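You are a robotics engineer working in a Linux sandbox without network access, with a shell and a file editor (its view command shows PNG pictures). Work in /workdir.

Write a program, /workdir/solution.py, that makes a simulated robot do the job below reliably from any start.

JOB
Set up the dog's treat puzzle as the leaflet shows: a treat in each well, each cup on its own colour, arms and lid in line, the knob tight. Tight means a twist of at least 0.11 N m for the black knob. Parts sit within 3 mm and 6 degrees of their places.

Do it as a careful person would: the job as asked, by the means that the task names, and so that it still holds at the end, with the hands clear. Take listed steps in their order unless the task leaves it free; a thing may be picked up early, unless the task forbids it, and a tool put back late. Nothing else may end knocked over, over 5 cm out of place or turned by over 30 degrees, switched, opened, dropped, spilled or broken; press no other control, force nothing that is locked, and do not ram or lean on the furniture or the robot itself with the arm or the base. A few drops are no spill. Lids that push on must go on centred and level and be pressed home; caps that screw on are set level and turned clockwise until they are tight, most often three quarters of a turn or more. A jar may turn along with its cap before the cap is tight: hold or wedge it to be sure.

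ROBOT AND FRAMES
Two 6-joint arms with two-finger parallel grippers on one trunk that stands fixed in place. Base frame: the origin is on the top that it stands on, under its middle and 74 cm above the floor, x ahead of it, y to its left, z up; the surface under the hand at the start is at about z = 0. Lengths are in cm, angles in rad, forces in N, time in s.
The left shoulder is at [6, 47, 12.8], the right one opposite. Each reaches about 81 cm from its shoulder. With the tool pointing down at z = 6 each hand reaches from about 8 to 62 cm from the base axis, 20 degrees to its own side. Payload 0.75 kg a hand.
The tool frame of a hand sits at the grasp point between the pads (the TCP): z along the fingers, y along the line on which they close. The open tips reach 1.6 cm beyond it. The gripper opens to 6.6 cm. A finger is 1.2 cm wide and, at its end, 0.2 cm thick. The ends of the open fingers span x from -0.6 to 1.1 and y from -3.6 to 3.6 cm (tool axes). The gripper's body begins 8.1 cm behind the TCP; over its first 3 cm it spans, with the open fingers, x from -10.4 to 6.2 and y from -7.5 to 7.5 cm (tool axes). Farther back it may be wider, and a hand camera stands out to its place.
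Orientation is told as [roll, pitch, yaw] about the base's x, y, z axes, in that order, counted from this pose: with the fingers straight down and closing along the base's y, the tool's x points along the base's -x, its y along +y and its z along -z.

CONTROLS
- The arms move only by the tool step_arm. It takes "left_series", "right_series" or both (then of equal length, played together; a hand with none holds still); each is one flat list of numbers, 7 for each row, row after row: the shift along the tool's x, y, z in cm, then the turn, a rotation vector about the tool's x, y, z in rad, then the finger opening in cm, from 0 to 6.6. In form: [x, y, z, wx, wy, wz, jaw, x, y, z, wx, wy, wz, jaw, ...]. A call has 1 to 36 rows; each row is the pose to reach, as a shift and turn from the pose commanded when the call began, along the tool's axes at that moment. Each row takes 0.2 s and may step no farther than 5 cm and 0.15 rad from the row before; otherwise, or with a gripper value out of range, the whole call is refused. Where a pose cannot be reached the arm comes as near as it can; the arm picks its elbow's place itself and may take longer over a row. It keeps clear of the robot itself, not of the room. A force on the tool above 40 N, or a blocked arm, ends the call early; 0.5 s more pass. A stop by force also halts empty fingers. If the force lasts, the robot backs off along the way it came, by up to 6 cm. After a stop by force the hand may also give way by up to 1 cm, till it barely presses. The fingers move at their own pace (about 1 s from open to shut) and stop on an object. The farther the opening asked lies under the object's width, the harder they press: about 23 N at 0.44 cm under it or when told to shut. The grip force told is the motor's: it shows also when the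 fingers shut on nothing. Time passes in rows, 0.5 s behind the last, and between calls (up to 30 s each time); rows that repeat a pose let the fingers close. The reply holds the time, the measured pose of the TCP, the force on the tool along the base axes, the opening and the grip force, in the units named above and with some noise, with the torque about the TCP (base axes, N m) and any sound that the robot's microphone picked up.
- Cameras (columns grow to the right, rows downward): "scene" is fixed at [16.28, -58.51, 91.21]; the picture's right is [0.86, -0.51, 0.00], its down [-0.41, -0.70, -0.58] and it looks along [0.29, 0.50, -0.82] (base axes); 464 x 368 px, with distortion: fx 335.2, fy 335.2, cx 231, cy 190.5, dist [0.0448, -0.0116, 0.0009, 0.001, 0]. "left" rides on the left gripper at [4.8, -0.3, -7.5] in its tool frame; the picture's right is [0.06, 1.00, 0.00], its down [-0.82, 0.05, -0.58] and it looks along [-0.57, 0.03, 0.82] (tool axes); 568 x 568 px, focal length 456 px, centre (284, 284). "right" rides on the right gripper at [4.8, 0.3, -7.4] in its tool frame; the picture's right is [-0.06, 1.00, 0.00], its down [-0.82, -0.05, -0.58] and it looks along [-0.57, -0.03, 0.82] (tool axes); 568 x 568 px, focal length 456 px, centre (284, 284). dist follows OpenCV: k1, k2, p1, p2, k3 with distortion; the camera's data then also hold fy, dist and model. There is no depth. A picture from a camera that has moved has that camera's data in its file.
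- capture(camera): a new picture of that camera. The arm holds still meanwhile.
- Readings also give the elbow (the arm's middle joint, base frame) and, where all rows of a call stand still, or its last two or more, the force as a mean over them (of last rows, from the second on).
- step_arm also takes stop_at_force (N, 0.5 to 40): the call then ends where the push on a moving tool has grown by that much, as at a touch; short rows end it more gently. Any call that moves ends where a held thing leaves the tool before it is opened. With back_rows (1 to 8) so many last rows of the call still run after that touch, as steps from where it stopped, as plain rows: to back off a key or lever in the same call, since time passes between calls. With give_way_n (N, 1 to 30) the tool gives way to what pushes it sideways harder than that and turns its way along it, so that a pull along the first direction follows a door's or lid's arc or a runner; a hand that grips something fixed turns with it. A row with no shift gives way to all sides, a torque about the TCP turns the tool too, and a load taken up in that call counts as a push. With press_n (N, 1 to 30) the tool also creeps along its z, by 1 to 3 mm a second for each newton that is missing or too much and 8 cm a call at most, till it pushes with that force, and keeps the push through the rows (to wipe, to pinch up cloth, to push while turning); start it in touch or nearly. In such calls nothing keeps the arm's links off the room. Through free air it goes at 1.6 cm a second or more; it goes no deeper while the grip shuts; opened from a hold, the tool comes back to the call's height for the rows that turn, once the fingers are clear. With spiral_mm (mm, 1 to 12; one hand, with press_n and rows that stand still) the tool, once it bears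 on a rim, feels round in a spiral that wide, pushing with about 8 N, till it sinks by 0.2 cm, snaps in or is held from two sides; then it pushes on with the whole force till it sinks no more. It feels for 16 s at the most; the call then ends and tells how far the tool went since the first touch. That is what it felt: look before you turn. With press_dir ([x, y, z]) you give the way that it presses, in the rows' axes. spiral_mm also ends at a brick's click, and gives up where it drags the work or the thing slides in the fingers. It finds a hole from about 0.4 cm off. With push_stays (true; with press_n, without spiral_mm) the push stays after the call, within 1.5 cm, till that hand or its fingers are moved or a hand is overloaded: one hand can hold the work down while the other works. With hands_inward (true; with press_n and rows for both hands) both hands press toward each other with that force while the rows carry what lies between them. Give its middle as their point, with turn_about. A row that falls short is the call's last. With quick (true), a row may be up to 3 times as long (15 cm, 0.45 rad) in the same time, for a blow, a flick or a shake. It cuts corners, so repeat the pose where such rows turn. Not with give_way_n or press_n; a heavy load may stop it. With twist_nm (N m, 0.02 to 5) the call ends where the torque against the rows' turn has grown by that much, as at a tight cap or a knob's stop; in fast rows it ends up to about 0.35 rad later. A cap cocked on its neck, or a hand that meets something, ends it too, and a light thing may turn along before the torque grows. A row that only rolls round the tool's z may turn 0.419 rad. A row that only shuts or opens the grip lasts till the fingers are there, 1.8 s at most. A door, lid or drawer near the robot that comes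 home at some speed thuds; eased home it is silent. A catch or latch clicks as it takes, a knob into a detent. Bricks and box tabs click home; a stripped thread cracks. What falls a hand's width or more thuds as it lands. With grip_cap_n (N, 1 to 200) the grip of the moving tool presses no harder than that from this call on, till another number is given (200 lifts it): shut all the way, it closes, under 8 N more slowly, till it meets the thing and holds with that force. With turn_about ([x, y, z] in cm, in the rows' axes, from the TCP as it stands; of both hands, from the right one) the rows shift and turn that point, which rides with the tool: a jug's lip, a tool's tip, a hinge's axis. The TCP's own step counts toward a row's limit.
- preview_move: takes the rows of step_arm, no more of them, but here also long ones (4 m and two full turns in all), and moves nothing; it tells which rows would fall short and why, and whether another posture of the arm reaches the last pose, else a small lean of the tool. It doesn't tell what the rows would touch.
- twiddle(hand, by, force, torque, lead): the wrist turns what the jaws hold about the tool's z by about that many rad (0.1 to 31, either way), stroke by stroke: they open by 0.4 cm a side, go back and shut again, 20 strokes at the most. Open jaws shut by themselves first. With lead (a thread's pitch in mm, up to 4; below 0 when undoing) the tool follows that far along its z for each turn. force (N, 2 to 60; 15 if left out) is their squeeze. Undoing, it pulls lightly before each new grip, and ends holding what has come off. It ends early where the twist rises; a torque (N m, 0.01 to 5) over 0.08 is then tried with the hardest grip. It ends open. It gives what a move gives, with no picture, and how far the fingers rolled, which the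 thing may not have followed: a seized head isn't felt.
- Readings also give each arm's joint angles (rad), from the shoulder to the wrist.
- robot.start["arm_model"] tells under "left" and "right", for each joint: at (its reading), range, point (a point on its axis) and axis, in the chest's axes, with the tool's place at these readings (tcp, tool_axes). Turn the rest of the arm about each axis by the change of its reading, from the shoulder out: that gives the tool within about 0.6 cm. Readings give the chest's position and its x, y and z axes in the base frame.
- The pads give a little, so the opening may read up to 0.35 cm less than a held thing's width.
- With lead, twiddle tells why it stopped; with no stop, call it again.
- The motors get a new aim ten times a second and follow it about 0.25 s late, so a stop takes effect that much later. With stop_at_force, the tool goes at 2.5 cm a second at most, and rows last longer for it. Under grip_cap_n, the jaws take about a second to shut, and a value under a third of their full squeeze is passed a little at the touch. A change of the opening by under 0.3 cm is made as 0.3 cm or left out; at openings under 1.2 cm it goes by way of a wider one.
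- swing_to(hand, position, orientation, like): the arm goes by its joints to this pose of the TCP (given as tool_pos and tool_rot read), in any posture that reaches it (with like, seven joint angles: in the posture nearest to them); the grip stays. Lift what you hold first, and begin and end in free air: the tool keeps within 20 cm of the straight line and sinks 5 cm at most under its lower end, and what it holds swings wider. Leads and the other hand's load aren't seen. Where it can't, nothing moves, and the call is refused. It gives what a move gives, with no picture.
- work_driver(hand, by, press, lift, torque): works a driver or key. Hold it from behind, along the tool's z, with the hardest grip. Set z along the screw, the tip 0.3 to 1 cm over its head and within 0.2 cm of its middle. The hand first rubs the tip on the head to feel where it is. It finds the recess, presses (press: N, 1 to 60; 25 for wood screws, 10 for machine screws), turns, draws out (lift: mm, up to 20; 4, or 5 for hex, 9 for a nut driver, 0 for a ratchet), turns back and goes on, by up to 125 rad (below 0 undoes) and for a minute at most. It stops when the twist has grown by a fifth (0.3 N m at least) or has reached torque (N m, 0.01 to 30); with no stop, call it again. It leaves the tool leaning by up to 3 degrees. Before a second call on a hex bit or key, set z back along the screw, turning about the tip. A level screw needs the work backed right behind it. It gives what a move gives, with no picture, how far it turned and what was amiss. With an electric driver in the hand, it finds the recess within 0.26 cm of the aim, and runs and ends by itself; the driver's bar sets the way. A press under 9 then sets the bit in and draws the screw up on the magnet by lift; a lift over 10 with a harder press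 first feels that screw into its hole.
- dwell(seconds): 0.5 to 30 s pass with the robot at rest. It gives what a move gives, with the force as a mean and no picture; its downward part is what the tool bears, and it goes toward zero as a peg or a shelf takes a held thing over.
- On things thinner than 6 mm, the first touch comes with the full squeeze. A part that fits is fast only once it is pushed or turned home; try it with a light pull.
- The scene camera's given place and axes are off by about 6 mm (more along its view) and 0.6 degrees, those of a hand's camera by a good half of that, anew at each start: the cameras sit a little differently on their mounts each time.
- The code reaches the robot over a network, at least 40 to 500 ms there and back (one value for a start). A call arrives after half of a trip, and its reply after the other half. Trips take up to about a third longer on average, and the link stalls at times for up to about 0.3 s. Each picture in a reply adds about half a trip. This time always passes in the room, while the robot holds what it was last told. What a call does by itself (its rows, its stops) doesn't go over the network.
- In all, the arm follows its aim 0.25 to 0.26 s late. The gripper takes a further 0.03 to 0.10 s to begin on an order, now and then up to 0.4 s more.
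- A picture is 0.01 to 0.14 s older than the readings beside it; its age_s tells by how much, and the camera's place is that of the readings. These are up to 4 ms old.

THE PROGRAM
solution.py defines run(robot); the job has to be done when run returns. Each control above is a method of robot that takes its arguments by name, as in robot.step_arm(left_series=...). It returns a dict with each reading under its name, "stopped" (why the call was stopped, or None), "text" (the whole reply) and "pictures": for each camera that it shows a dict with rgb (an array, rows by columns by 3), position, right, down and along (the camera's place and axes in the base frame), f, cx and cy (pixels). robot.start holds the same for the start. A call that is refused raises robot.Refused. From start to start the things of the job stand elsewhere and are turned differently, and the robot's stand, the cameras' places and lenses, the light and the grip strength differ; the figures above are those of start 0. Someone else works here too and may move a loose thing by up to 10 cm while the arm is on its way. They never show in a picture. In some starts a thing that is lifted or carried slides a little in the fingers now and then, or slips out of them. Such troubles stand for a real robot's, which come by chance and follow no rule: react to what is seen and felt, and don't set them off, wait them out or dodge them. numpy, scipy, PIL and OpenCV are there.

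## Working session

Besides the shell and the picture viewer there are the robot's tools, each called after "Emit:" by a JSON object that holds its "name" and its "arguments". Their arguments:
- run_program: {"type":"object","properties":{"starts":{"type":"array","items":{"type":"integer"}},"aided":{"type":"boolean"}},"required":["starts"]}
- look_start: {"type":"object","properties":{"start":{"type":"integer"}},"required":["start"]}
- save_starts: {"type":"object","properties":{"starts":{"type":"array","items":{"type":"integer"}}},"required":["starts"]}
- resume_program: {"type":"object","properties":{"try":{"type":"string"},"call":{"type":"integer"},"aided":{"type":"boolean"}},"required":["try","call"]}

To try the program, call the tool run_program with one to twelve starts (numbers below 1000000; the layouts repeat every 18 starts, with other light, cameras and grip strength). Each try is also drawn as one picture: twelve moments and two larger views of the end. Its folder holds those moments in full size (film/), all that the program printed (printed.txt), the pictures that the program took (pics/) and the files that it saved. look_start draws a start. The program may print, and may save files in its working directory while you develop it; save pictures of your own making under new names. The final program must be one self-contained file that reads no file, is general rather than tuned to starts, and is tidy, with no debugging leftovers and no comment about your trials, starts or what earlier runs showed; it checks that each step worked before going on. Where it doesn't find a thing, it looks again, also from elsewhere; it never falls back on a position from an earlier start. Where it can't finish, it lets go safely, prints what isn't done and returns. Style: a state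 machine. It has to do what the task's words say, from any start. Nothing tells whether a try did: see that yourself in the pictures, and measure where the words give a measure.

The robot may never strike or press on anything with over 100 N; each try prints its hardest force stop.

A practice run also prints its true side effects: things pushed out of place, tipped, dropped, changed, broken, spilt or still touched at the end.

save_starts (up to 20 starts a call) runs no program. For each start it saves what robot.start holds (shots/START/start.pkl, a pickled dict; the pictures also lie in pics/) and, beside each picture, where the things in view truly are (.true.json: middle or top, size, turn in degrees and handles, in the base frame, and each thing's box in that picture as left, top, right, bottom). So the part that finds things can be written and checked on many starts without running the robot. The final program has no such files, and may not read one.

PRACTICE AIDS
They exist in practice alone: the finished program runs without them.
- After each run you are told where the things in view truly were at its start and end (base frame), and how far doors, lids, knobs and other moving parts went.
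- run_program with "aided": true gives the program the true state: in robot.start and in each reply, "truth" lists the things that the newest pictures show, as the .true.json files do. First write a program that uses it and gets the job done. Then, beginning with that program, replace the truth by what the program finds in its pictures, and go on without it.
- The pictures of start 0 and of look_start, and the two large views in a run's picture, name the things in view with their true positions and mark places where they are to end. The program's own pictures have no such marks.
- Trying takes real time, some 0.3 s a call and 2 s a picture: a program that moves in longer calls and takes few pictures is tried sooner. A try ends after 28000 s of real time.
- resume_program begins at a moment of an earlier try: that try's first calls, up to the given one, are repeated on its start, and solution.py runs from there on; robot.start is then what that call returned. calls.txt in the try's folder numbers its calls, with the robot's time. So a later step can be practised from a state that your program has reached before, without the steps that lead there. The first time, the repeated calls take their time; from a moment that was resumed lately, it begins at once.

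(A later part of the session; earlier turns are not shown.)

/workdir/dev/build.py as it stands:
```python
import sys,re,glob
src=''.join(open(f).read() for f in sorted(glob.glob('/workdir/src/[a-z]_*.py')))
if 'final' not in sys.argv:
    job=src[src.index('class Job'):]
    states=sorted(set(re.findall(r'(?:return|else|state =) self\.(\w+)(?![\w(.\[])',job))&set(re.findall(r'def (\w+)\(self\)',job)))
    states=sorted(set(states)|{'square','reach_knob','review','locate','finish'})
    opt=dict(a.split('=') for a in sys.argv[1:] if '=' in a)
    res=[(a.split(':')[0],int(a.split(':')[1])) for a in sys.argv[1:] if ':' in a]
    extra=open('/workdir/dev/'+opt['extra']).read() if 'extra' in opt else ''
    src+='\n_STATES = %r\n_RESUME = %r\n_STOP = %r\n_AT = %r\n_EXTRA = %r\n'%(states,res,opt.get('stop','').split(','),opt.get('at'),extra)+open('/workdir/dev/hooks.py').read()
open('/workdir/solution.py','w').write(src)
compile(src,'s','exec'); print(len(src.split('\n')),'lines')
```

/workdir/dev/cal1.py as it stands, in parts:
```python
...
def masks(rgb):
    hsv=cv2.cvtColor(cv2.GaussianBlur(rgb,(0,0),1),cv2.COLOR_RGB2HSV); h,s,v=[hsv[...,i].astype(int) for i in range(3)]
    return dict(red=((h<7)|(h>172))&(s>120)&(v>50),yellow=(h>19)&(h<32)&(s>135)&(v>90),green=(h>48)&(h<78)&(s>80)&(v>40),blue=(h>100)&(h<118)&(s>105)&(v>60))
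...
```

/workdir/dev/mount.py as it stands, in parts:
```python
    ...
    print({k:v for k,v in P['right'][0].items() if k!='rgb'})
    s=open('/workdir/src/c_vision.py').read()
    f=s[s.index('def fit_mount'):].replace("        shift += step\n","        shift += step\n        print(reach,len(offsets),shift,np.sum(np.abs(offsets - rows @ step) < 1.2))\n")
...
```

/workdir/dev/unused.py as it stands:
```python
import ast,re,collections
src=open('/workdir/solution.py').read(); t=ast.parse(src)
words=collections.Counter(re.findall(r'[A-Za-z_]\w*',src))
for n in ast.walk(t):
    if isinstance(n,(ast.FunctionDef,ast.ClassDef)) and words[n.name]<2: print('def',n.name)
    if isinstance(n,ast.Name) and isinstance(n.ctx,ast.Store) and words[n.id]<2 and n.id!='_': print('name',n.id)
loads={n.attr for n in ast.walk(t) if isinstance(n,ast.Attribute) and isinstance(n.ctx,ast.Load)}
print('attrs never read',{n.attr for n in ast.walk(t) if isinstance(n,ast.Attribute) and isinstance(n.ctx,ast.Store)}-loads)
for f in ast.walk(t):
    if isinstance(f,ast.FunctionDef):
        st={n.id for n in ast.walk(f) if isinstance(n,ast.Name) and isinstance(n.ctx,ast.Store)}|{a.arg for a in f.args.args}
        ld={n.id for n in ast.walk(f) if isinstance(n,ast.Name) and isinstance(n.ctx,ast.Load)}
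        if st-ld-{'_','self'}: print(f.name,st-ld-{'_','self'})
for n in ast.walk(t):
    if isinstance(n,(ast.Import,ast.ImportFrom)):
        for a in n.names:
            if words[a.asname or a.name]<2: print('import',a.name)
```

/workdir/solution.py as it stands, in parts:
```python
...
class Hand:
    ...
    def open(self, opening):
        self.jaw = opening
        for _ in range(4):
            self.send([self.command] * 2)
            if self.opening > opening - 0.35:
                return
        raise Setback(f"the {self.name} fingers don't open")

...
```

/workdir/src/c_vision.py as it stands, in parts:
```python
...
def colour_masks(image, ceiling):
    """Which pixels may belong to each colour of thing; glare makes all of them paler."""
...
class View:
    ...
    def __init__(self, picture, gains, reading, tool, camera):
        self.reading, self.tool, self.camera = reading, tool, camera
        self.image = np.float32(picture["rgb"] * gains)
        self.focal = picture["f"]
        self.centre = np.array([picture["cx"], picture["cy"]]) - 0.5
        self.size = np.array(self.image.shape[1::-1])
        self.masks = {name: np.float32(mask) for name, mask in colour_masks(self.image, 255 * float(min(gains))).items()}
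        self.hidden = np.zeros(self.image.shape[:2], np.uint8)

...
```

```bash
cd /workdir && sed -n 1,345p src/h_job.py
```

```text
# ---------------------------------------------------------------- the job

class Job(Rig):
    """The state machine: each state is a method that returns the next one."""

    TRIES = 8           # setbacks in one step
    PATIENCE = 200      # states in one step
    FRESH_STARTS = 2    # new surveys when a step leads nowhere
    TIGHT = 0.17        # N m over the twist of the freely turning knob
    ASKEW = 0.07        # rad by which board, arms and lid may differ
    COMB = 5.2          # this far from the post the layers are squeezed into line
    RIM_GAP = 0.4       # the fingertips stay this far over a well

    def __init__(self, robot):
        super().__init__(robot)
        self.steps = leaflet()
        self.knob = next(step for step in self.steps if step.name == "knob")
        self.task = self.step = self.part = self.stance = self.spot = self.origin = self.stroke = self.lost_at = None
        self.setbacks = self.effort = self.fumbles = self.fresh_starts = 0
        self.ruled_out, self.pictures, self.free_twists = [], [], []
        self.is_tight = False

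    @property
    def hand(self):
        return self.stance.hand

    def run(self):
        state = self.survey
        while state:
            self.effort += 1
            try:
                if self.setbacks > self.TRIES or self.effort > self.PATIENCE:
                    raise GiveUp("this step keeps failing")
                state = state()
            except (Setback, self.robot.Refused) as trouble:
                print(trouble)
                self.setbacks += 1
                state = self.recover
            except GiveUp as reason:
                print(reason)
                state = self.start_afresh if self.fresh_starts < self.FRESH_STARTS else self.give_up()
                self.setbacks = self.effort = 0

    # getting to know the table

    def survey(self):
        for hand in self.hands:
            self.park(hand)
        self.pictures, self.calibration.board_has_moved = [], False
        for hand in self.hands:
            pictures, hand.jaw = [], FULL_OPENING
            for azimuth in self.SURVEY:
                self.go(hand, hand.arm.outlook(azimuth * hand.arm.side, 22, 30, -0.2))
                pictures.append(hand.snap())
            if not hand.learn_camera(pictures):
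                raise Setback(f"the {hand.name} camera doesn't show its fingers well")
            self.pictures += [(hand, picture) for picture in pictures]
            for picture in pictures:
                self.see_board(hand, hand.view(picture), [])
        return self.calibrate

    def calibrate(self):
        if not self.knows_board:
            self.find_board(self.hands)
        for hand in reversed(self.hands):
            good = 0
            for place in self.BOARD_VIEWS:
                for _, view in self.looks([(hand, viewpoint(hand, self.scene.board[0], *place))]):
                    fit = self.see_board(hand, view, [])
                    good += bool(fit and fit.information.any())
                if good == 5:
                    break
            if good < 3:
                self.find_board([hand])
                raise Setback(f"the {hand.name} hand has seen too little of the board")
        return self.survey if self.calibration.board_has_moved else self.take_stock

    def take_stock(self):
        views = [hand.view(picture) for hand, picture in self.pictures]
        sightings = [sighting for view in views for sighting in self.scene.sightings(view, SHAPES)]
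        self.scene.loose, self.scene.walls = [], Scene.ROBOT
        self.scene.adopt(sightings)
        self.scene.map_table(views)
        self.scene.loose = []
        self.scene.adopt(sightings)
        return self.next_step

    # choosing what to do

    def steps_left(self):
        return [step for step in self.steps if step not in self.scene.placed]

    def with_stack(self, obstacles):
        layers = [apply(self.scene.seat(step), SHAPES[step.name].top) for step in self.steps if step.entry == POST_TOP]
        return np.vstack([obstacles, *layers])

    def picks(self, part, obstacles):
        return [best_stance(grip, part.shape, part.pose, part.shape.bite + 2.0, obstacles, self.ruled_out)
                for grip in grips(self.hands, part.shape)]

    def gets_shut_in(self, part):
        """Whether a loose part is much harder to take once the stack stands."""
        if self.knob in self.scene.placed or norm(part.pose[0] - self.scene.board[0]) > 24:
            return False
        obstacles = self.scene.obstacles(but=part)
        return least_cost(self.picks(part, self.with_stack(obstacles))) > least_cost(self.picks(part, obstacles)) + 3.0

    def next_step(self):
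        """Keeps to the leaflet's order, but first moves aside what the stack would shut in."""
        placed, turns = self.scene.placed, self.scene.turns()
        urgent = {part.name: part for part in self.scene.loose if self.gets_shut_in(part)}
        is_askew = np.ptp([0.0, *turns.values()]) > self.ASKEW * (1 if self.is_tight else 2)
        tasks = [(layer, self.square) for layer in turns if is_askew]
        tasks += [(self.knob, self.reach_knob)] * (self.knob in placed and not self.is_tight)
        tasks += [(step, self.locate) for step in sorted(self.steps_left(), key=lambda step: step.name not in urgent)]
        tasks += [(None, self.review)]
        if tasks[0] != self.task:
            self.task, self.setbacks, self.effort, self.ruled_out = tasks[0], 0, 0, []
        self.step, state = self.task
        self.part = placed.get(self.step) or urgent.get(self.step and self.step.name, self.part)
        return state

    def candidates(self):
        return [part for part in self.scene.loose if part.name == self.step.name]

    def search(self, places):
        for hand, view in self.looks(places):
            self.see_board(hand, view, [])
            if self.scene.adopt(self.scene.sightings(view, [self.step.name], strays=True)):
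                break

    def locate(self):
        """Looks for the step's part, first where it was last known to be."""
        lost_at, self.lost_at = self.lost_at, None
        board, hands = self.scene.board[0], self.nearest_first(self.origin[0]) if self.origin else self.hands
        if lost_at is not None:
            hands = self.nearest_first(lost_at)
            self.search(self.places_round(lost_at, hands[:1])[:5])
        if not self.candidates():
            self.search(self.places_anywhere(hands[:1]) + self.places_round(board, self.nearest_first(board)[:1])
                        + self.places_anywhere(hands[1:]))
        if not self.candidates():
            raise GiveUp(f"no {self.step.name} can be found")
        for part in self.candidates():
            if part.shape.ends and not part.shape.is_round:
                self.search(self.places_along(part.pose))
        return self.plan

    def goal(self):
        """Where the step's part is to be let go, and the height from which it has to go straight down."""
        shape, seat = SHAPES[self.step.name], self.scene.seat(self.step)
        lowest = self.step.rim + self.RIM_GAP + shape.bite - shape.height
        return raised(seat, max(0.0, lowest - seat[0][2])), self.step.entry

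    def target(self):
        return (self.spot, 1.0) if self.spot else self.goal()

    def stances(self, pose, entry, obstacles, among=None):
        shape = self.part.shape
        return [best_stance(grip, shape, pose, entry + 0.8 - pose[0][2], obstacles, self.ruled_out)
                for grip in among or grips(self.hands, shape)]

    def seatings(self, obstacles):
        """The stances at the goal; a part goes onto the post only if it is held by its middle."""
        return [replace(put, cost=np.inf) if put.along else put for put in self.stances(*self.goal(), obstacles)]

    def resting_place(self, picks, puts, obstacles):
        """The best spot on the table to set the part down at and take it anew: (cost, pick, spot)."""
        shape, room = self.part.shape, self.scene.room(self.part)
        picks = easiest(picks)
        shoulders = [[way.hand.arm.shoulder for way in ways] for ways in (picks, easiest(puts))]
        best, spots, obstacles = (np.inf, None, None), [], self.with_stack(obstacles)
        if not all(shoulders):
            return best
        for i, j in np.argwhere(room[::2, ::2] > shape.half_width + 1.0) * 2:
            for yaw in [0.0] if shape.is_round else np.arange(6) * np.pi / 6:
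                ends = np.outer([-1, 1], rz(yaw)[:2, 0]) * (shape.half_length - shape.half_width) + [i, j]
                if ndimage.map_coordinates(room, ends.T, order=1).min() > shape.half_width + 1.0:
                    spot = upright(*self.scene.CELLS[i, j], yaw)
                    reach = max(norm(np.array(side) - spot[0], axis=1).min() for side in shoulders)
                    spots.append((max(reach, 50.0) - 0.5 * min(room[i, j], 7.0), spot))
        for _, spot in sorted(spots, key=lambda spot: spot[0])[:40]:
            cost, pick = best_move(picks, self.stances(spot, 2.0, obstacles, picks))
            if cost < best[0]:
                cost += best_move(self.stances(spot, 2.0, obstacles), puts)[0]
                best = min(best, (cost, pick, spot), key=lambda way: way[0])
        return best

    def plan(self):
        shoulder = self.nearest_first(np.mean([part.pose[0] for part in self.candidates()], axis=0))[0].arm.shoulder

        def rank(part):
            """First the part already chosen, then one that has fallen on the puzzle, then those in the tray."""
            is_low = part.pose[0][2] < 1.5
            return part is not self.part, is_low, not self.scene.is_in_tray(part), norm(part.pose[0] - shoulder)

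        for self.part in sorted(self.candidates(), key=rank):
            obstacles = self.scene.obstacles(but=self.part)
            picks = self.picks(self.part, obstacles)
            self.stance, self.spot = min(picks, key=lambda pick: pick.cost), None
            if self.stance.cost == np.inf:
                continue
            if self.part.shape.is_tipped:
                return self.approach
            puts = self.seatings(obstacles)
            if min(put.cost for put in puts) == np.inf:
                raise GiveUp(f"no hand can bring the {self.step.name} {self.step.where}")
            cost, self.stance = best_move(picks, puts) if self.step is self.steps_left()[0] else (np.inf, None)
            if cost > 3.0:
                detour, pick, spot = self.resting_place(picks, puts, obstacles)
                if detour + 1.5 < cost:
                    cost, self.stance, self.spot = detour, pick, spot
            if cost < np.inf:
                return self.approach
        raise GiveUp(f"no hand can take the {self.step.name}")

    # taking a part

    def yaw_at(self, pose):
        """The stance's heading, made to agree with a long part at a pose."""
        return self.stance.yaw + (0.0 if self.part.shape.is_round else wrap(heading(pose[1]) - self.stance.yaw, np.pi))

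    def pick_pose(self):
        pose = self.part.pose
        return grip_pose(self.part.shape, pose, self.yaw_at(pose), self.stance.tilt, self.stance.along)

    def refit(self, view, slack):
        shape, pose = self.part.shape, self.part.pose
        hidden = self.scene.clutter(view, shape, pose[0][2] + 0.8 * shape.height)
        return fit_resting(view, shape, pose, slack, hidden, may_lean=lean(pose[1]) > 0.03)

    def rule_out(self, tool):
        self.ruled_out.append((self.hand.name, tool))

    def approach(self):
        hand, part, shape = self.hand, self.part, self.part.shape
        hand.jaw = jaw_for(shape)
        self.go(hand, backed(self.pick_pose(), shape.bite + 4.5))
        if not hand.can_reach(self.pick_pose()):
            self.rule_out(self.pick_pose())
            return self.plan
        view = hand.look()
        fit = self.refit(view, 1.0)
        if fit.match > 0.7 and fit.seen > 0.25:
            was, part.pose = part.pose, fit.pose
            turned_by = 0.0 if shape.is_round else abs(wrap(heading(part.pose[1]) - heading(was[1]), np.pi))
            return self.plan if norm(part.pose[0] - was[0]) > 1.5 or turned_by > 0.15 else self.grasp
        self.scene.loose = [other for other in self.scene.loose if other.name != part.name]
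        self.scene.adopt(self.scene.sightings(view, [part.name], strays=True))
        if not self.candidates():
            self.lost_at = part.pose[0]
            self.rule_out(self.pick_pose())
            raise Setback(f"the {part.name} isn't where it was")
        self.part = min(self.candidates(), key=lambda other: norm(other.pose[0] - part.pose[0]))
        return self.plan

    def grasp(self):
        hand, part, shape = self.hand, self.part, self.part.shape
        self.rule_out(self.pick_pose())             # unless it works
        hand.nudge(raised(self.pick_pose(), shape.bite + 1.2), TIP)
        fit = self.refit(hand.look(), 0.4)
        if norm(fit.twist[:3]) > 0.6 or fit.match < (0.35 if norm(fit.twist[:3]) < 0.25 else 0.55):
            raise Setback(f"the {part.name} has moved")
        part.pose = fit.pose
        hand.settle(raised(self.pick_pose(), shape.bite + 0.5), TIP, 0.2, 0.35)
        if shape.bite > 0.8:
            hand.nudge(raised(self.pick_pose(), 0.6), TIP)
        hand.settle(self.pick_pose(), TIP, 0.12, 0.15)
        hand.shut(shape.squeeze)
        if not hand.fits_round(shape):
            raise Setback(f"the fingers missed the {part.name}")
        self.ruled_out.pop()
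        self.origin, self.fumbles = hand.tool, 0
        lever = (shape.height - shape.bite / 2) * UP
        held = compose(invert(hand.tool), part.pose)
        axes = attitude(0.0, -np.arcsin(held[1][0, 2])).T
        self.scene.loose.remove(part)
        part.shape = shape if shape.is_tipped else SHAPES[part.name]
        part.pose, hand.load = (apply(held, lever) * [1.0, 0.0, 1.0] - axes @ lever, axes), part
        hand.slide(raised(hand.tool, 2.5))
        hand.look()
        return self.carry

    # putting it in its place

    def tool_over(self, z):
        """The tool's pose with the part upright over its target, its underside at a height."""
        pose = self.target()[0]
        return compose(upright(*pose[0][:2], z, self.yaw_at(pose)), invert(self.part.pose))

    def underside(self):
        return apply(self.hand.tool, self.part.pose[0])[2]

    def set_aside(self):
        """Chooses a spot at which the part in the hand is put down to be taken anew."""
        obstacles = self.scene.obstacles()
        self.spot = self.resting_place([replace(self.stance, cost=0.0)], self.seatings(obstacles), obstacles)[2]
        if self.spot is None:
            raise GiveUp(f"no hand can bring the {self.step.name} {self.step.where}")
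        return self.carry

    def righting_pose(self):
        """The tool's pose that sets a tipped part down in the open, turned about the line of the jaws if it can be."""
        hand, part, room = self.hand, self.part, self.scene.room(self.part)
        tilt = RIGHTED_TILT if self.stance.tilt in RIGHTING_TILTS else 0.0
        lowest = np.vstack([apply(part.pose, part.shape.hull), LOW_CORNERS]) @ attitude(0.0, tilt)[2]
        obstacles, ways = self.scene.obstacles(), []
        for (i, j), turn in product(np.argwhere(room[::3, ::3] > part.shape.half_width + 1.0) * 3, (-2, 2, -1, 1, 0)):
            spot = self.scene.CELLS[i, j]
            tool = spot + (0.2 - lowest.min()) * UP, attitude(hand.arm.azimuth(spot) + turn * np.pi / 4, tilt)
            if 28 < norm((spot - hand.arm.shoulder)[:2]) < 54 and hand.margin(tool) > 0.1:
                space = min(room[i, j], 8.0) + 0.5 * min(norm(self.scene.walls - spot, axis=1).min(), 20.0)
                ways.append((0.1 * norm(spot - hand.tool[0]) - space - 3.0 * abs(turn), tool))
        best = np.inf, None
        for cost, tool in sorted(ways, key=lambda way: way[0]):
            if cost > best[0]:
                break
            next_grips = [(tool[0], attitude(heading(tool[1]) + turn, RIGHTING_TILTS[1])) for turn in (0.0, np.pi)]
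            gaps = [gripper_gap(obstacles, pose, FULL_OPENING) for pose in (tool, backed(tool, 5.0), *next_grips)]
            cost += 3.0 * np.clip(2.0 - np.array(gaps), 0.0, 2.0).sum()
            if min(gaps[:2]) > 0.8 and cost < best[0]:
                best = cost, tool
        if best[1] is None:
            raise GiveUp(f"there is no room to stand the {part.name} up")
        return best[1]

    def stand_up(self):
        """Sets a tipped part down so that it falls on its next face, and looks how it came to rest."""
        hand, tool = self.hand, self.righting_pose()
        self.go(hand, raised(tool, 4.0))
        hand.settle(raised(tool, 0.6), TIP, 1.0, 0.4)
        hand.nudge(tool, TIP, touching=True)
        hand.open(jaw_for(self.part.shape))
        hand.load, self.lost_at = None, apply(hand.tool, TIP) * [1.0, 1.0, 0.0]
        hand.slide(raised(backed(hand.tool, 4.0), 3.0))
        return self.locate

    def carry(self):
        if self.part.shape.is_tipped:
            return self.stand_up
        hand, (pose, entry), obstacles = self.hand, self.target(), self.scene.obstacles()
        [put] = self.stances(pose, entry, obstacles, [self.stance])
        if put.cost == np.inf:
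            return self.set_aside
        self.stance = put
```

```bash
cd /workdir && sed -n 346,700p src/h_job.py
```

```text
        self.go(hand, self.tool_over(entry + 4.5))
        if not hand.can_reach(self.tool_over(pose[0][2])):
            self.rule_out(self.tool_over(pose[0][2]))
            return self.carry
        view = hand.look()
        if not self.spot:
            fit = self.see_board(hand, view)
            if fit is None or fit.slack(10.0) > 0.1:
                view = self.find_board([hand])
            self.see_layers(view)
            if norm(self.target()[0][0] - pose[0]) > 1.0:
                return self.carry
            if norm(hand.miss(self.tool_over(entry + 4.5), self.part.pose[0])) > 4.0:
                self.go(hand, self.tool_over(entry + 4.5))
        return self.lower

    def lower(self):
        hand, entry = self.hand, self.target()[1]
        hand.nudge(self.tool_over(entry + 1.3), self.part.pose[0])
        view = hand.look()
        if not self.spot:
            if not self.see_board(hand, view):
                raise Setback("the board isn't where it was")
            self.see_layers(view)
        tolerance = 0.3 if self.spot else 0.12 if self.step.rim else 0.08
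        hand.settle(self.tool_over(entry + 0.45), self.part.pose[0], tolerance, 0.25)
        return self.insert

    def sink(self, z, slack):
        """Lowers the part's underside to a height; False if something holds it up."""
        for push in (0.0, 0.3, 0.5):
            if self.underside() < z + slack:
                break
            if push == 0.5 and self.target()[1] == POST_TOP and self.underside() > min(z + 0.5, POST_TOP - 0.25):
                self.hand.feel_for_hole()
            if self.underside() > z + slack:
                self.hand.nudge(self.tool_over(z - push), self.part.pose[0], touching=True)
        return self.underside() < z + slack

    def is_on_thread(self):
        """The knob sinks only a little onto the post, so both are measured anew."""
        view, board = self.hand.look(), self.scene.board
        knob = apply(view.tool, self.part.pose[0])
        fit = self.see_board(self.hand, view)
        knob = apply(invert(fit.pose if fit and fit.slack(10.0) < 0.1 else board), knob)
        return norm(knob[:2]) < 0.28 and knob[2] < POST_TOP - 0.18

    def insert(self):
        (bottom, entry), hand = self.target(), self.hand
        bottom = bottom[0][2]
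        is_down = all(self.sink(z, 0.45) for z in entry - np.array([0.8, 2.2, 3.7, 5.2, 6.7]) if z > bottom + 0.6)
        if is_down and self.step.rim and not self.spot:
            bottom = max(self.step.seat[2], self.underside() - tip_level(hand.tool) + self.step.rim + self.RIM_GAP)
            is_down = self.sink(bottom, 0.25)
            hand.settle(self.tool_over(bottom), self.part.pose[0], 0.12, 0.2)
        elif is_down:
            self.sink(bottom - 0.1, 0.25)
            is_threaded = self.step is self.knob and not self.spot
            is_down = self.is_on_thread() if is_threaded else self.underside() < bottom + 0.4
        if not is_down:
            hand.slide(self.tool_over(entry + 1.0))
            raise Setback(f"the {self.part.name} doesn't go down")
        return self.release

    def release(self):
        hand, part = self.hand, self.part
        pose = compose(hand.tool, part.pose)
        hand.open(jaw_for(part.shape) - 0.6 * (self.step.rim > 0))
        hand.load = None
        part.pose = upright(*pose[0][:2], 0.0 if self.spot else self.step.seat[2], heading(pose[1]))
        hand.slide(raised(hand.tool, max(part.shape.bite + 6.0, self.target()[1] + 3 - pose[0][2])))
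        if self.spot:
            self.scene.loose.append(part)
            return self.next_step
        part.pose = compose(invert(self.scene.board), part.pose)
        self.scene.placed[self.step] = part
        return self.check

    # turning things on the post

    def post_grip(self, yaw):
        """The tool's pose round the step's part on the post."""
        pose = compose(self.scene.board, upright(0.0, 0.0, self.part.pose[0][2] + 0.2))
        return grip_pose(self.part.shape, pose, yaw, self.stance.tilt, 0.0)

    def swing_round(self, yaw):
        """Turns the hand about the post to a heading."""
        was, self.stance.yaw = self.stance.yaw, yaw
        if self.stance.tilt == 0.0:
            self.hand.roll(was - yaw)
        else:
            yaws = np.linspace(was, yaw, 2 + int(abs(yaw - was) / 0.08))[1:]
            self.hand.travel([self.post_grip(yaw) for yaw in yaws], touching=self.hand.jaw == 0.0)

    def hover_over_post(self, pose, opening):
        self.hand.jaw = opening
        self.go(self.hand, raised(pose, KNOB_LOOSE + SHAPES["knob"].height + 1.5 - tip_level(pose)))

    def look_at_post(self):
        view = self.hand.look()
        if not self.see_board(self.hand, view):
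            self.hand.slide(raised(self.hand.tool, 4.0))
            self.find_board([self.hand])
            raise Setback("the board isn't where it was")
        return view

    def reach_knob(self):
        """Brings that hand over the knob which can turn it in the longest strokes."""
        shape, pose = self.part.shape, compose(self.scene.board, self.part.pose)
        obstacles = self.scene.obstacles(but=self.part)
        strokes = [(grip, stroke_of(grip, shape, pose, obstacles)) for grip in grips(self.hands, shape)]
        self.stance, self.stroke = max(strokes, key=lambda way: (
            np.ptp(way[1]) / (1 + 2 * way[0].awkwardness) - 0.001 * norm(way[0].hand.arm.shoulder - pose[0])))
        if np.ptp(self.stroke) < 0.3:
            raise GiveUp("no hand can turn the knob")
        self.stance.yaw = self.stroke[0]
        self.hover_over_post(self.post_grip(self.stance.yaw), 5.4)
        return self.grip_knob

    def grip_knob(self):
        hand, knob = self.hand, self.part
        fit = self.inspect(self.step, self.look_at_post())
        if fit.match < 0.6:
            raise Setback("the knob isn't seen on the post")
        knob.pose = upright(0.0, 0.0, np.clip(fit.pose[0][2], KNOB_HOME, KNOB_LOOSE))
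        hand.settle(self.post_grip(self.stance.yaw), TIP * [0.0, 0.0, 0.5], 0.1, 0.3)
        hand.shut(18.0 + 4.0 * self.setbacks)
        if not hand.fits_round(knob.shape):
            raise Setback("the fingers missed the knob")
        if knob.pose[0][2] > KNOB_LOOSE - 0.12:
            hand.nudge(raised(hand.tool, -0.3), TIP, touching=True)
        return self.turn_knob

    def turn_knob(self):
        """One stroke; near its home the knob is turned bit by bit, feeling the twist."""
        hand, (start, end) = self.hand, self.stroke
        is_high = self.part.pose[0][2] > KNOB_HOME + 0.35
        excess = strained = 0.0
        while self.stance.yaw > end and not self.is_tight:
            stride = 2.0 if is_high else 0.5 if excess < 0.07 else 0.2
            self.swing_round(max(end, self.stance.yaw - stride))
            if is_high:
                self.free_twists.append(hand.twist)
                continue
            free = np.median(self.free_twists or [0.1])
            excess = hand.twist - free
            self.is_tight = excess > self.TIGHT and hand.feel_twist() - free > self.TIGHT
            strained += stride * (excess > 0.1)
            if strained > 1.5 and not self.is_tight:
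                raise Setback("the fingers slip on the knob")
        hand.open(5.4)
        if self.is_tight:
            hand.slide(raised(hand.tool, 5.0))
            return self.see_stack
        self.swing_round(start)
        return self.grip_knob

    def comb_for(self, shape, level, was, goal):
        """The best stance in which to turn the layers from a height up, from one heading on the board to another."""
        start, end = (compose(self.scene.board, upright(0.0, 0.0, level, yaw)) for yaw in (was, goal))
        obstacles = self.scene.obstacles()

        def can_begin(comb):
            tool = grip_pose(shape, start, comb.yaw + was - goal, comb.tilt, 0.0)
            return min(comb.hand.margin(tool), comb.hand.margin(raised(tool, 8.0))) > 0.0

        combs = [best_stance(replace(grip, along=along), shape, end, 8.0, obstacles, self.ruled_out)
                 for grip in grips(self.hands, shape) if not grip.along for along in (self.COMB, -self.COMB)]
        combs = [comb for comb in combs if comb.cost < np.inf and can_begin(comb)]
        if not combs:
            raise GiveUp("no hand can turn the arms")
        return min(combs, key=lambda comb: comb.cost + comb.awkwardness)

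    def square(self):
        """Combs the layers into line: the fingers go down beside the post, slide out to one end and shut.

        Layers that stand right across a lower one are first turned towards that.
        """
        layers = list(self.scene.turns())
        turns = np.unwrap([0.0, *self.scene.turns().values()], period=np.pi)
        while np.ptp(turns[1:]) > 0.85:
            layers, turns = layers[1:], turns[1:]
        was = (turns[1:].min() + turns[1:].max()) / 2
        goal = was + np.clip(wrap(turns[0] - was, np.pi), -0.5, 0.5)
        for layer in layers:
            self.scene.turn_layer(layer, goal)
        shape = SHAPES[layers[0].name]
        level = layers[0].seat[2] + shape.bite - 0.45 * shape.height
        self.stance = comb = self.comb_for(shape, level, was, goal)
        hand, turn = self.hand, was - goal

        def grip(share, along):
            middle = compose(self.scene.board, upright(0.0, 0.0, level))
            return grip_pose(shape, middle, comb.yaw + share * turn, comb.tilt, along)

        self.hover_over_post(grip(1.0, 0.0), FULL_OPENING)
        self.look_at_post()
        hand.settle(raised(grip(1.0, 0.0), hand.tool[0][2] - grip(1.0, 0.0)[0][2] - 1.0), TIP, 0.2, 0.4)
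        hand.slide(grip(1.0, 0.0), 0.8)
        hand.travel([grip(share, 0.0) for share in np.linspace(1.0, 0.0, 2 + int(abs(turn) / 0.05))]
                    + [grip(0.0, along) for along in np.linspace(0.0, comb.along, 10)])
        hand.settle(grip(0.0, comb.along), TIP, 0.1, 0.3)
        hand.shut(6.0)
        hand.open(FULL_OPENING)
        hand.slide(raised(hand.tool, TRAVEL_HEIGHT - hand.tool[0][2]))
        return self.see_stack

    # making sure

    def inspect(self, step, view):
        """Fits a placed part in a picture."""
        part = self.scene.placed[step]
        shape, pose = part.shape, compose(self.scene.board, part.pose)
        above = [(other, there) for other, there in self.scene.on_board(but=part)
                 if other is POST and step is not self.knob or there[0][2] > pose[0][2] + 0.8 * shape.height]
        hidden = self.scene.clutter(view, shape, 0.0, part) if shape.colour in SPOTS else self.scene.hidden(view, above)
        if part.name == "treat":
            return fit_sunk_treat(view, self.scene.seat(step), hidden)
        if shape.is_round:
            return fit_shape(view, shape, pose, [0.3, 0.3, 0.15, 0.003, 0.003, 0.003], 14, hidden=hidden)
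        best = None
        for turn in sorted(np.arange(-16, 16) * np.pi / 32, key=abs):
            guess = compose(self.scene.seat(step), (np.zeros(3), part.pose[1] @ rz(turn)))
            fit = fit_shape(view, shape, guess, [0.05, 0.05, 0.05, 0.003, 0.003, 0.1], 9, hidden=hidden)
            best = fit if best is None or fit.match > best.match + 0.1 and fit.seen > 0.12 else best
            if best.match > 0.75 or best.seen < 0.12:
                break
        return best

    def see_layers(self, view):
        """Notes how the arms and the lid on the post are turned; gives those that were seen."""
        seen = set()
        for layer in reversed(self.scene.turns()):
            fit = self.inspect(layer, view)
            if fit.seen > 0.12 and fit.match > 0.65 and fit.information[5, 5] > 1 / 0.005 ** 2:
                self.scene.turn_layer(layer, heading(fit.pose[1]) - heading(self.scene.board[1]))
                seen.add(layer)
        return seen

    def see_stack(self):
        """Looks at the layers from the side until the turn of each is known."""
        unseen = set(self.scene.turns())
        for hand, view in self.looks(self.places_beside_stack(self.hand)):
            if self.see_board(hand, view, []):
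                unseen -= self.see_layers(view)
            if not unseen:
                return self.next_step
        turns = self.scene.turns()
        for layer, above in reversed(list(zip(turns, list(turns)[1:]))):
            if layer in unseen:
                self.scene.turn_layer(layer, self.scene.turns()[above])
        raise Setback("the arms and the lid can't be made out")

    def confirm(self, step, views):
        """Makes sure that a placed part is in its seat; if not, it counts as loose or lost."""
        part = self.scene.placed[step]
        for hand, view in views:
            if not self.see_board(hand, view, []):
                continue
            self.see_layers(view)
            fit, seat = self.inspect(step, view), self.scene.seat(step)
            if fit.seen > 0.15 and fit.match > 0.6:
                off = fit.pose[0] - seat[0]
                if part.shape.is_round:
                    part.pose = upright(*apply(invert(self.scene.board), fit.pose[0])[:2], step.seat[2])
                if part.name == "treat" or norm(off[:2]) < 0.23 and off[2] < 0.35:
                    return
                part.pose = compose(self.scene.board, part.pose)
                self.scene.loose.append(part)
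                break
        else:
            self.lost_at = self.scene.seat(step)[0]
        self.part = self.scene.placed.pop(step)
        raise Setback(f"the {step.name} doesn't sit {step.where}")

    def check(self):
        places = self.places_close_to(self.scene.seat(self.step)[0], [self.hand])
        self.confirm(self.step, chain([(self.hand, self.hand.look())], self.looks(places)))
        return self.next_step

    def review(self):
        """A last look at the cups and the layers."""
        for step in self.steps:
            if "cup" in step.name:
                seat = self.scene.seat(step)[0]
                self.confirm(step, self.looks(self.places_close_to(seat, self.nearest_first(seat))))
        self.see_stack()
        return self.finish if self.next_step() == self.review else self.next_step

    def finish(self):
        for hand in self.hands:
            self.park(hand)
        print("The puzzle is set up.")

    # when things go wrong

    def recover(self):
        if self.task is None:
            return self.survey
        if self.stance is None:
            return self.next_step
        hand = self.hand
        hand.pause()
        load, below = hand.load, hand.tool[0] * [1.0, 1.0, 0.0]
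        if load and hand.fits_round(load.shape):
            self.fumbles += 1
            return self.set_aside if self.fumbles > 1 else self.carry
        hand.let_go()
        hand.slide(raised(hand.tool, max(0.0, TRAVEL_HEIGHT - hand.tool[0][2])))
        if load and norm((self.scene.seat(self.step)[0] - below)[:2]) < 2.0:
            load.pose, self.scene.placed[self.step] = upright(*self.step.seat), load
            return self.check
        if load:
            self.lost_at = below
        return self.next_step

    def put_back(self, hand):
        if hand.load:
            self.go(hand, raised(self.origin, 4.0))
            hand.slide(raised(self.origin, 0.2))

    def clear_hands(self):
        """Puts back what is in the hand and moves both hands away."""
        for hand in sorted(self.hands, key=lambda hand: hand.jaw):
            for action in (self.put_back, Hand.let_go, self.park):
                try:
                    action(hand)
                except (Setback, self.robot.Refused) as trouble:
                    print(trouble)

    def start_afresh(self):
        self.clear_hands()
        self.task, self.lost_at, self.fresh_starts = None, None, self.fresh_starts + 1
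        return self.survey

    def give_up(self):
        self.clear_hands()
        left = [f"{step.name} {step.where}" for step in self.steps_left()]
        left += ["knob tight"] * (not self.is_tight)
        print("Not done:", "; ".join(left) or "arms and lid in line")


def run(robot):
    Job(robot).run()
```

```bash
cd /workdir && python3 - <<'E'
p='src/c_vision.py'
s=open(p).read()
a='''        self.masks = {name: np.float32(mask) for name, mask in colour_masks(self.image, 255 * float(min(gains))).items()}
'''
b='''        masks = colour_masks(self.image, ceiling=255 * float(min(gains)))
        self.masks = {name: np.float32(mask) for name, mask in masks.items()}
'''
assert s.count(a)==1
open(p,'w').write(s.replace(a,b))
E
cp -r src old/src_v12 && python3 dev/build.py final && awk 'length>120 {print FILENAME": "FNR": "length}' solution.py; python3 dev/unused.py; grep -n "open(\|pickle\|truth\|_STATES" solution.py; ls runs | tail -5
```

```text
2194 lines
def __post_init__
attrs never read set()
1052:    def open(self, opening):
1062:            self.open(min(self.opening + 1.5, FULL_OPENING))
1837:        hand.open(jaw_for(self.part.shape))
1917:        hand.open(jaw_for(part.shape) - 0.6 * (self.step.rim > 0))
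2000:        hand.open(5.4)
2053:        hand.open(FULL_OPENING)
046_start192
046_start193
046_start194
046_start195
046_start196
```

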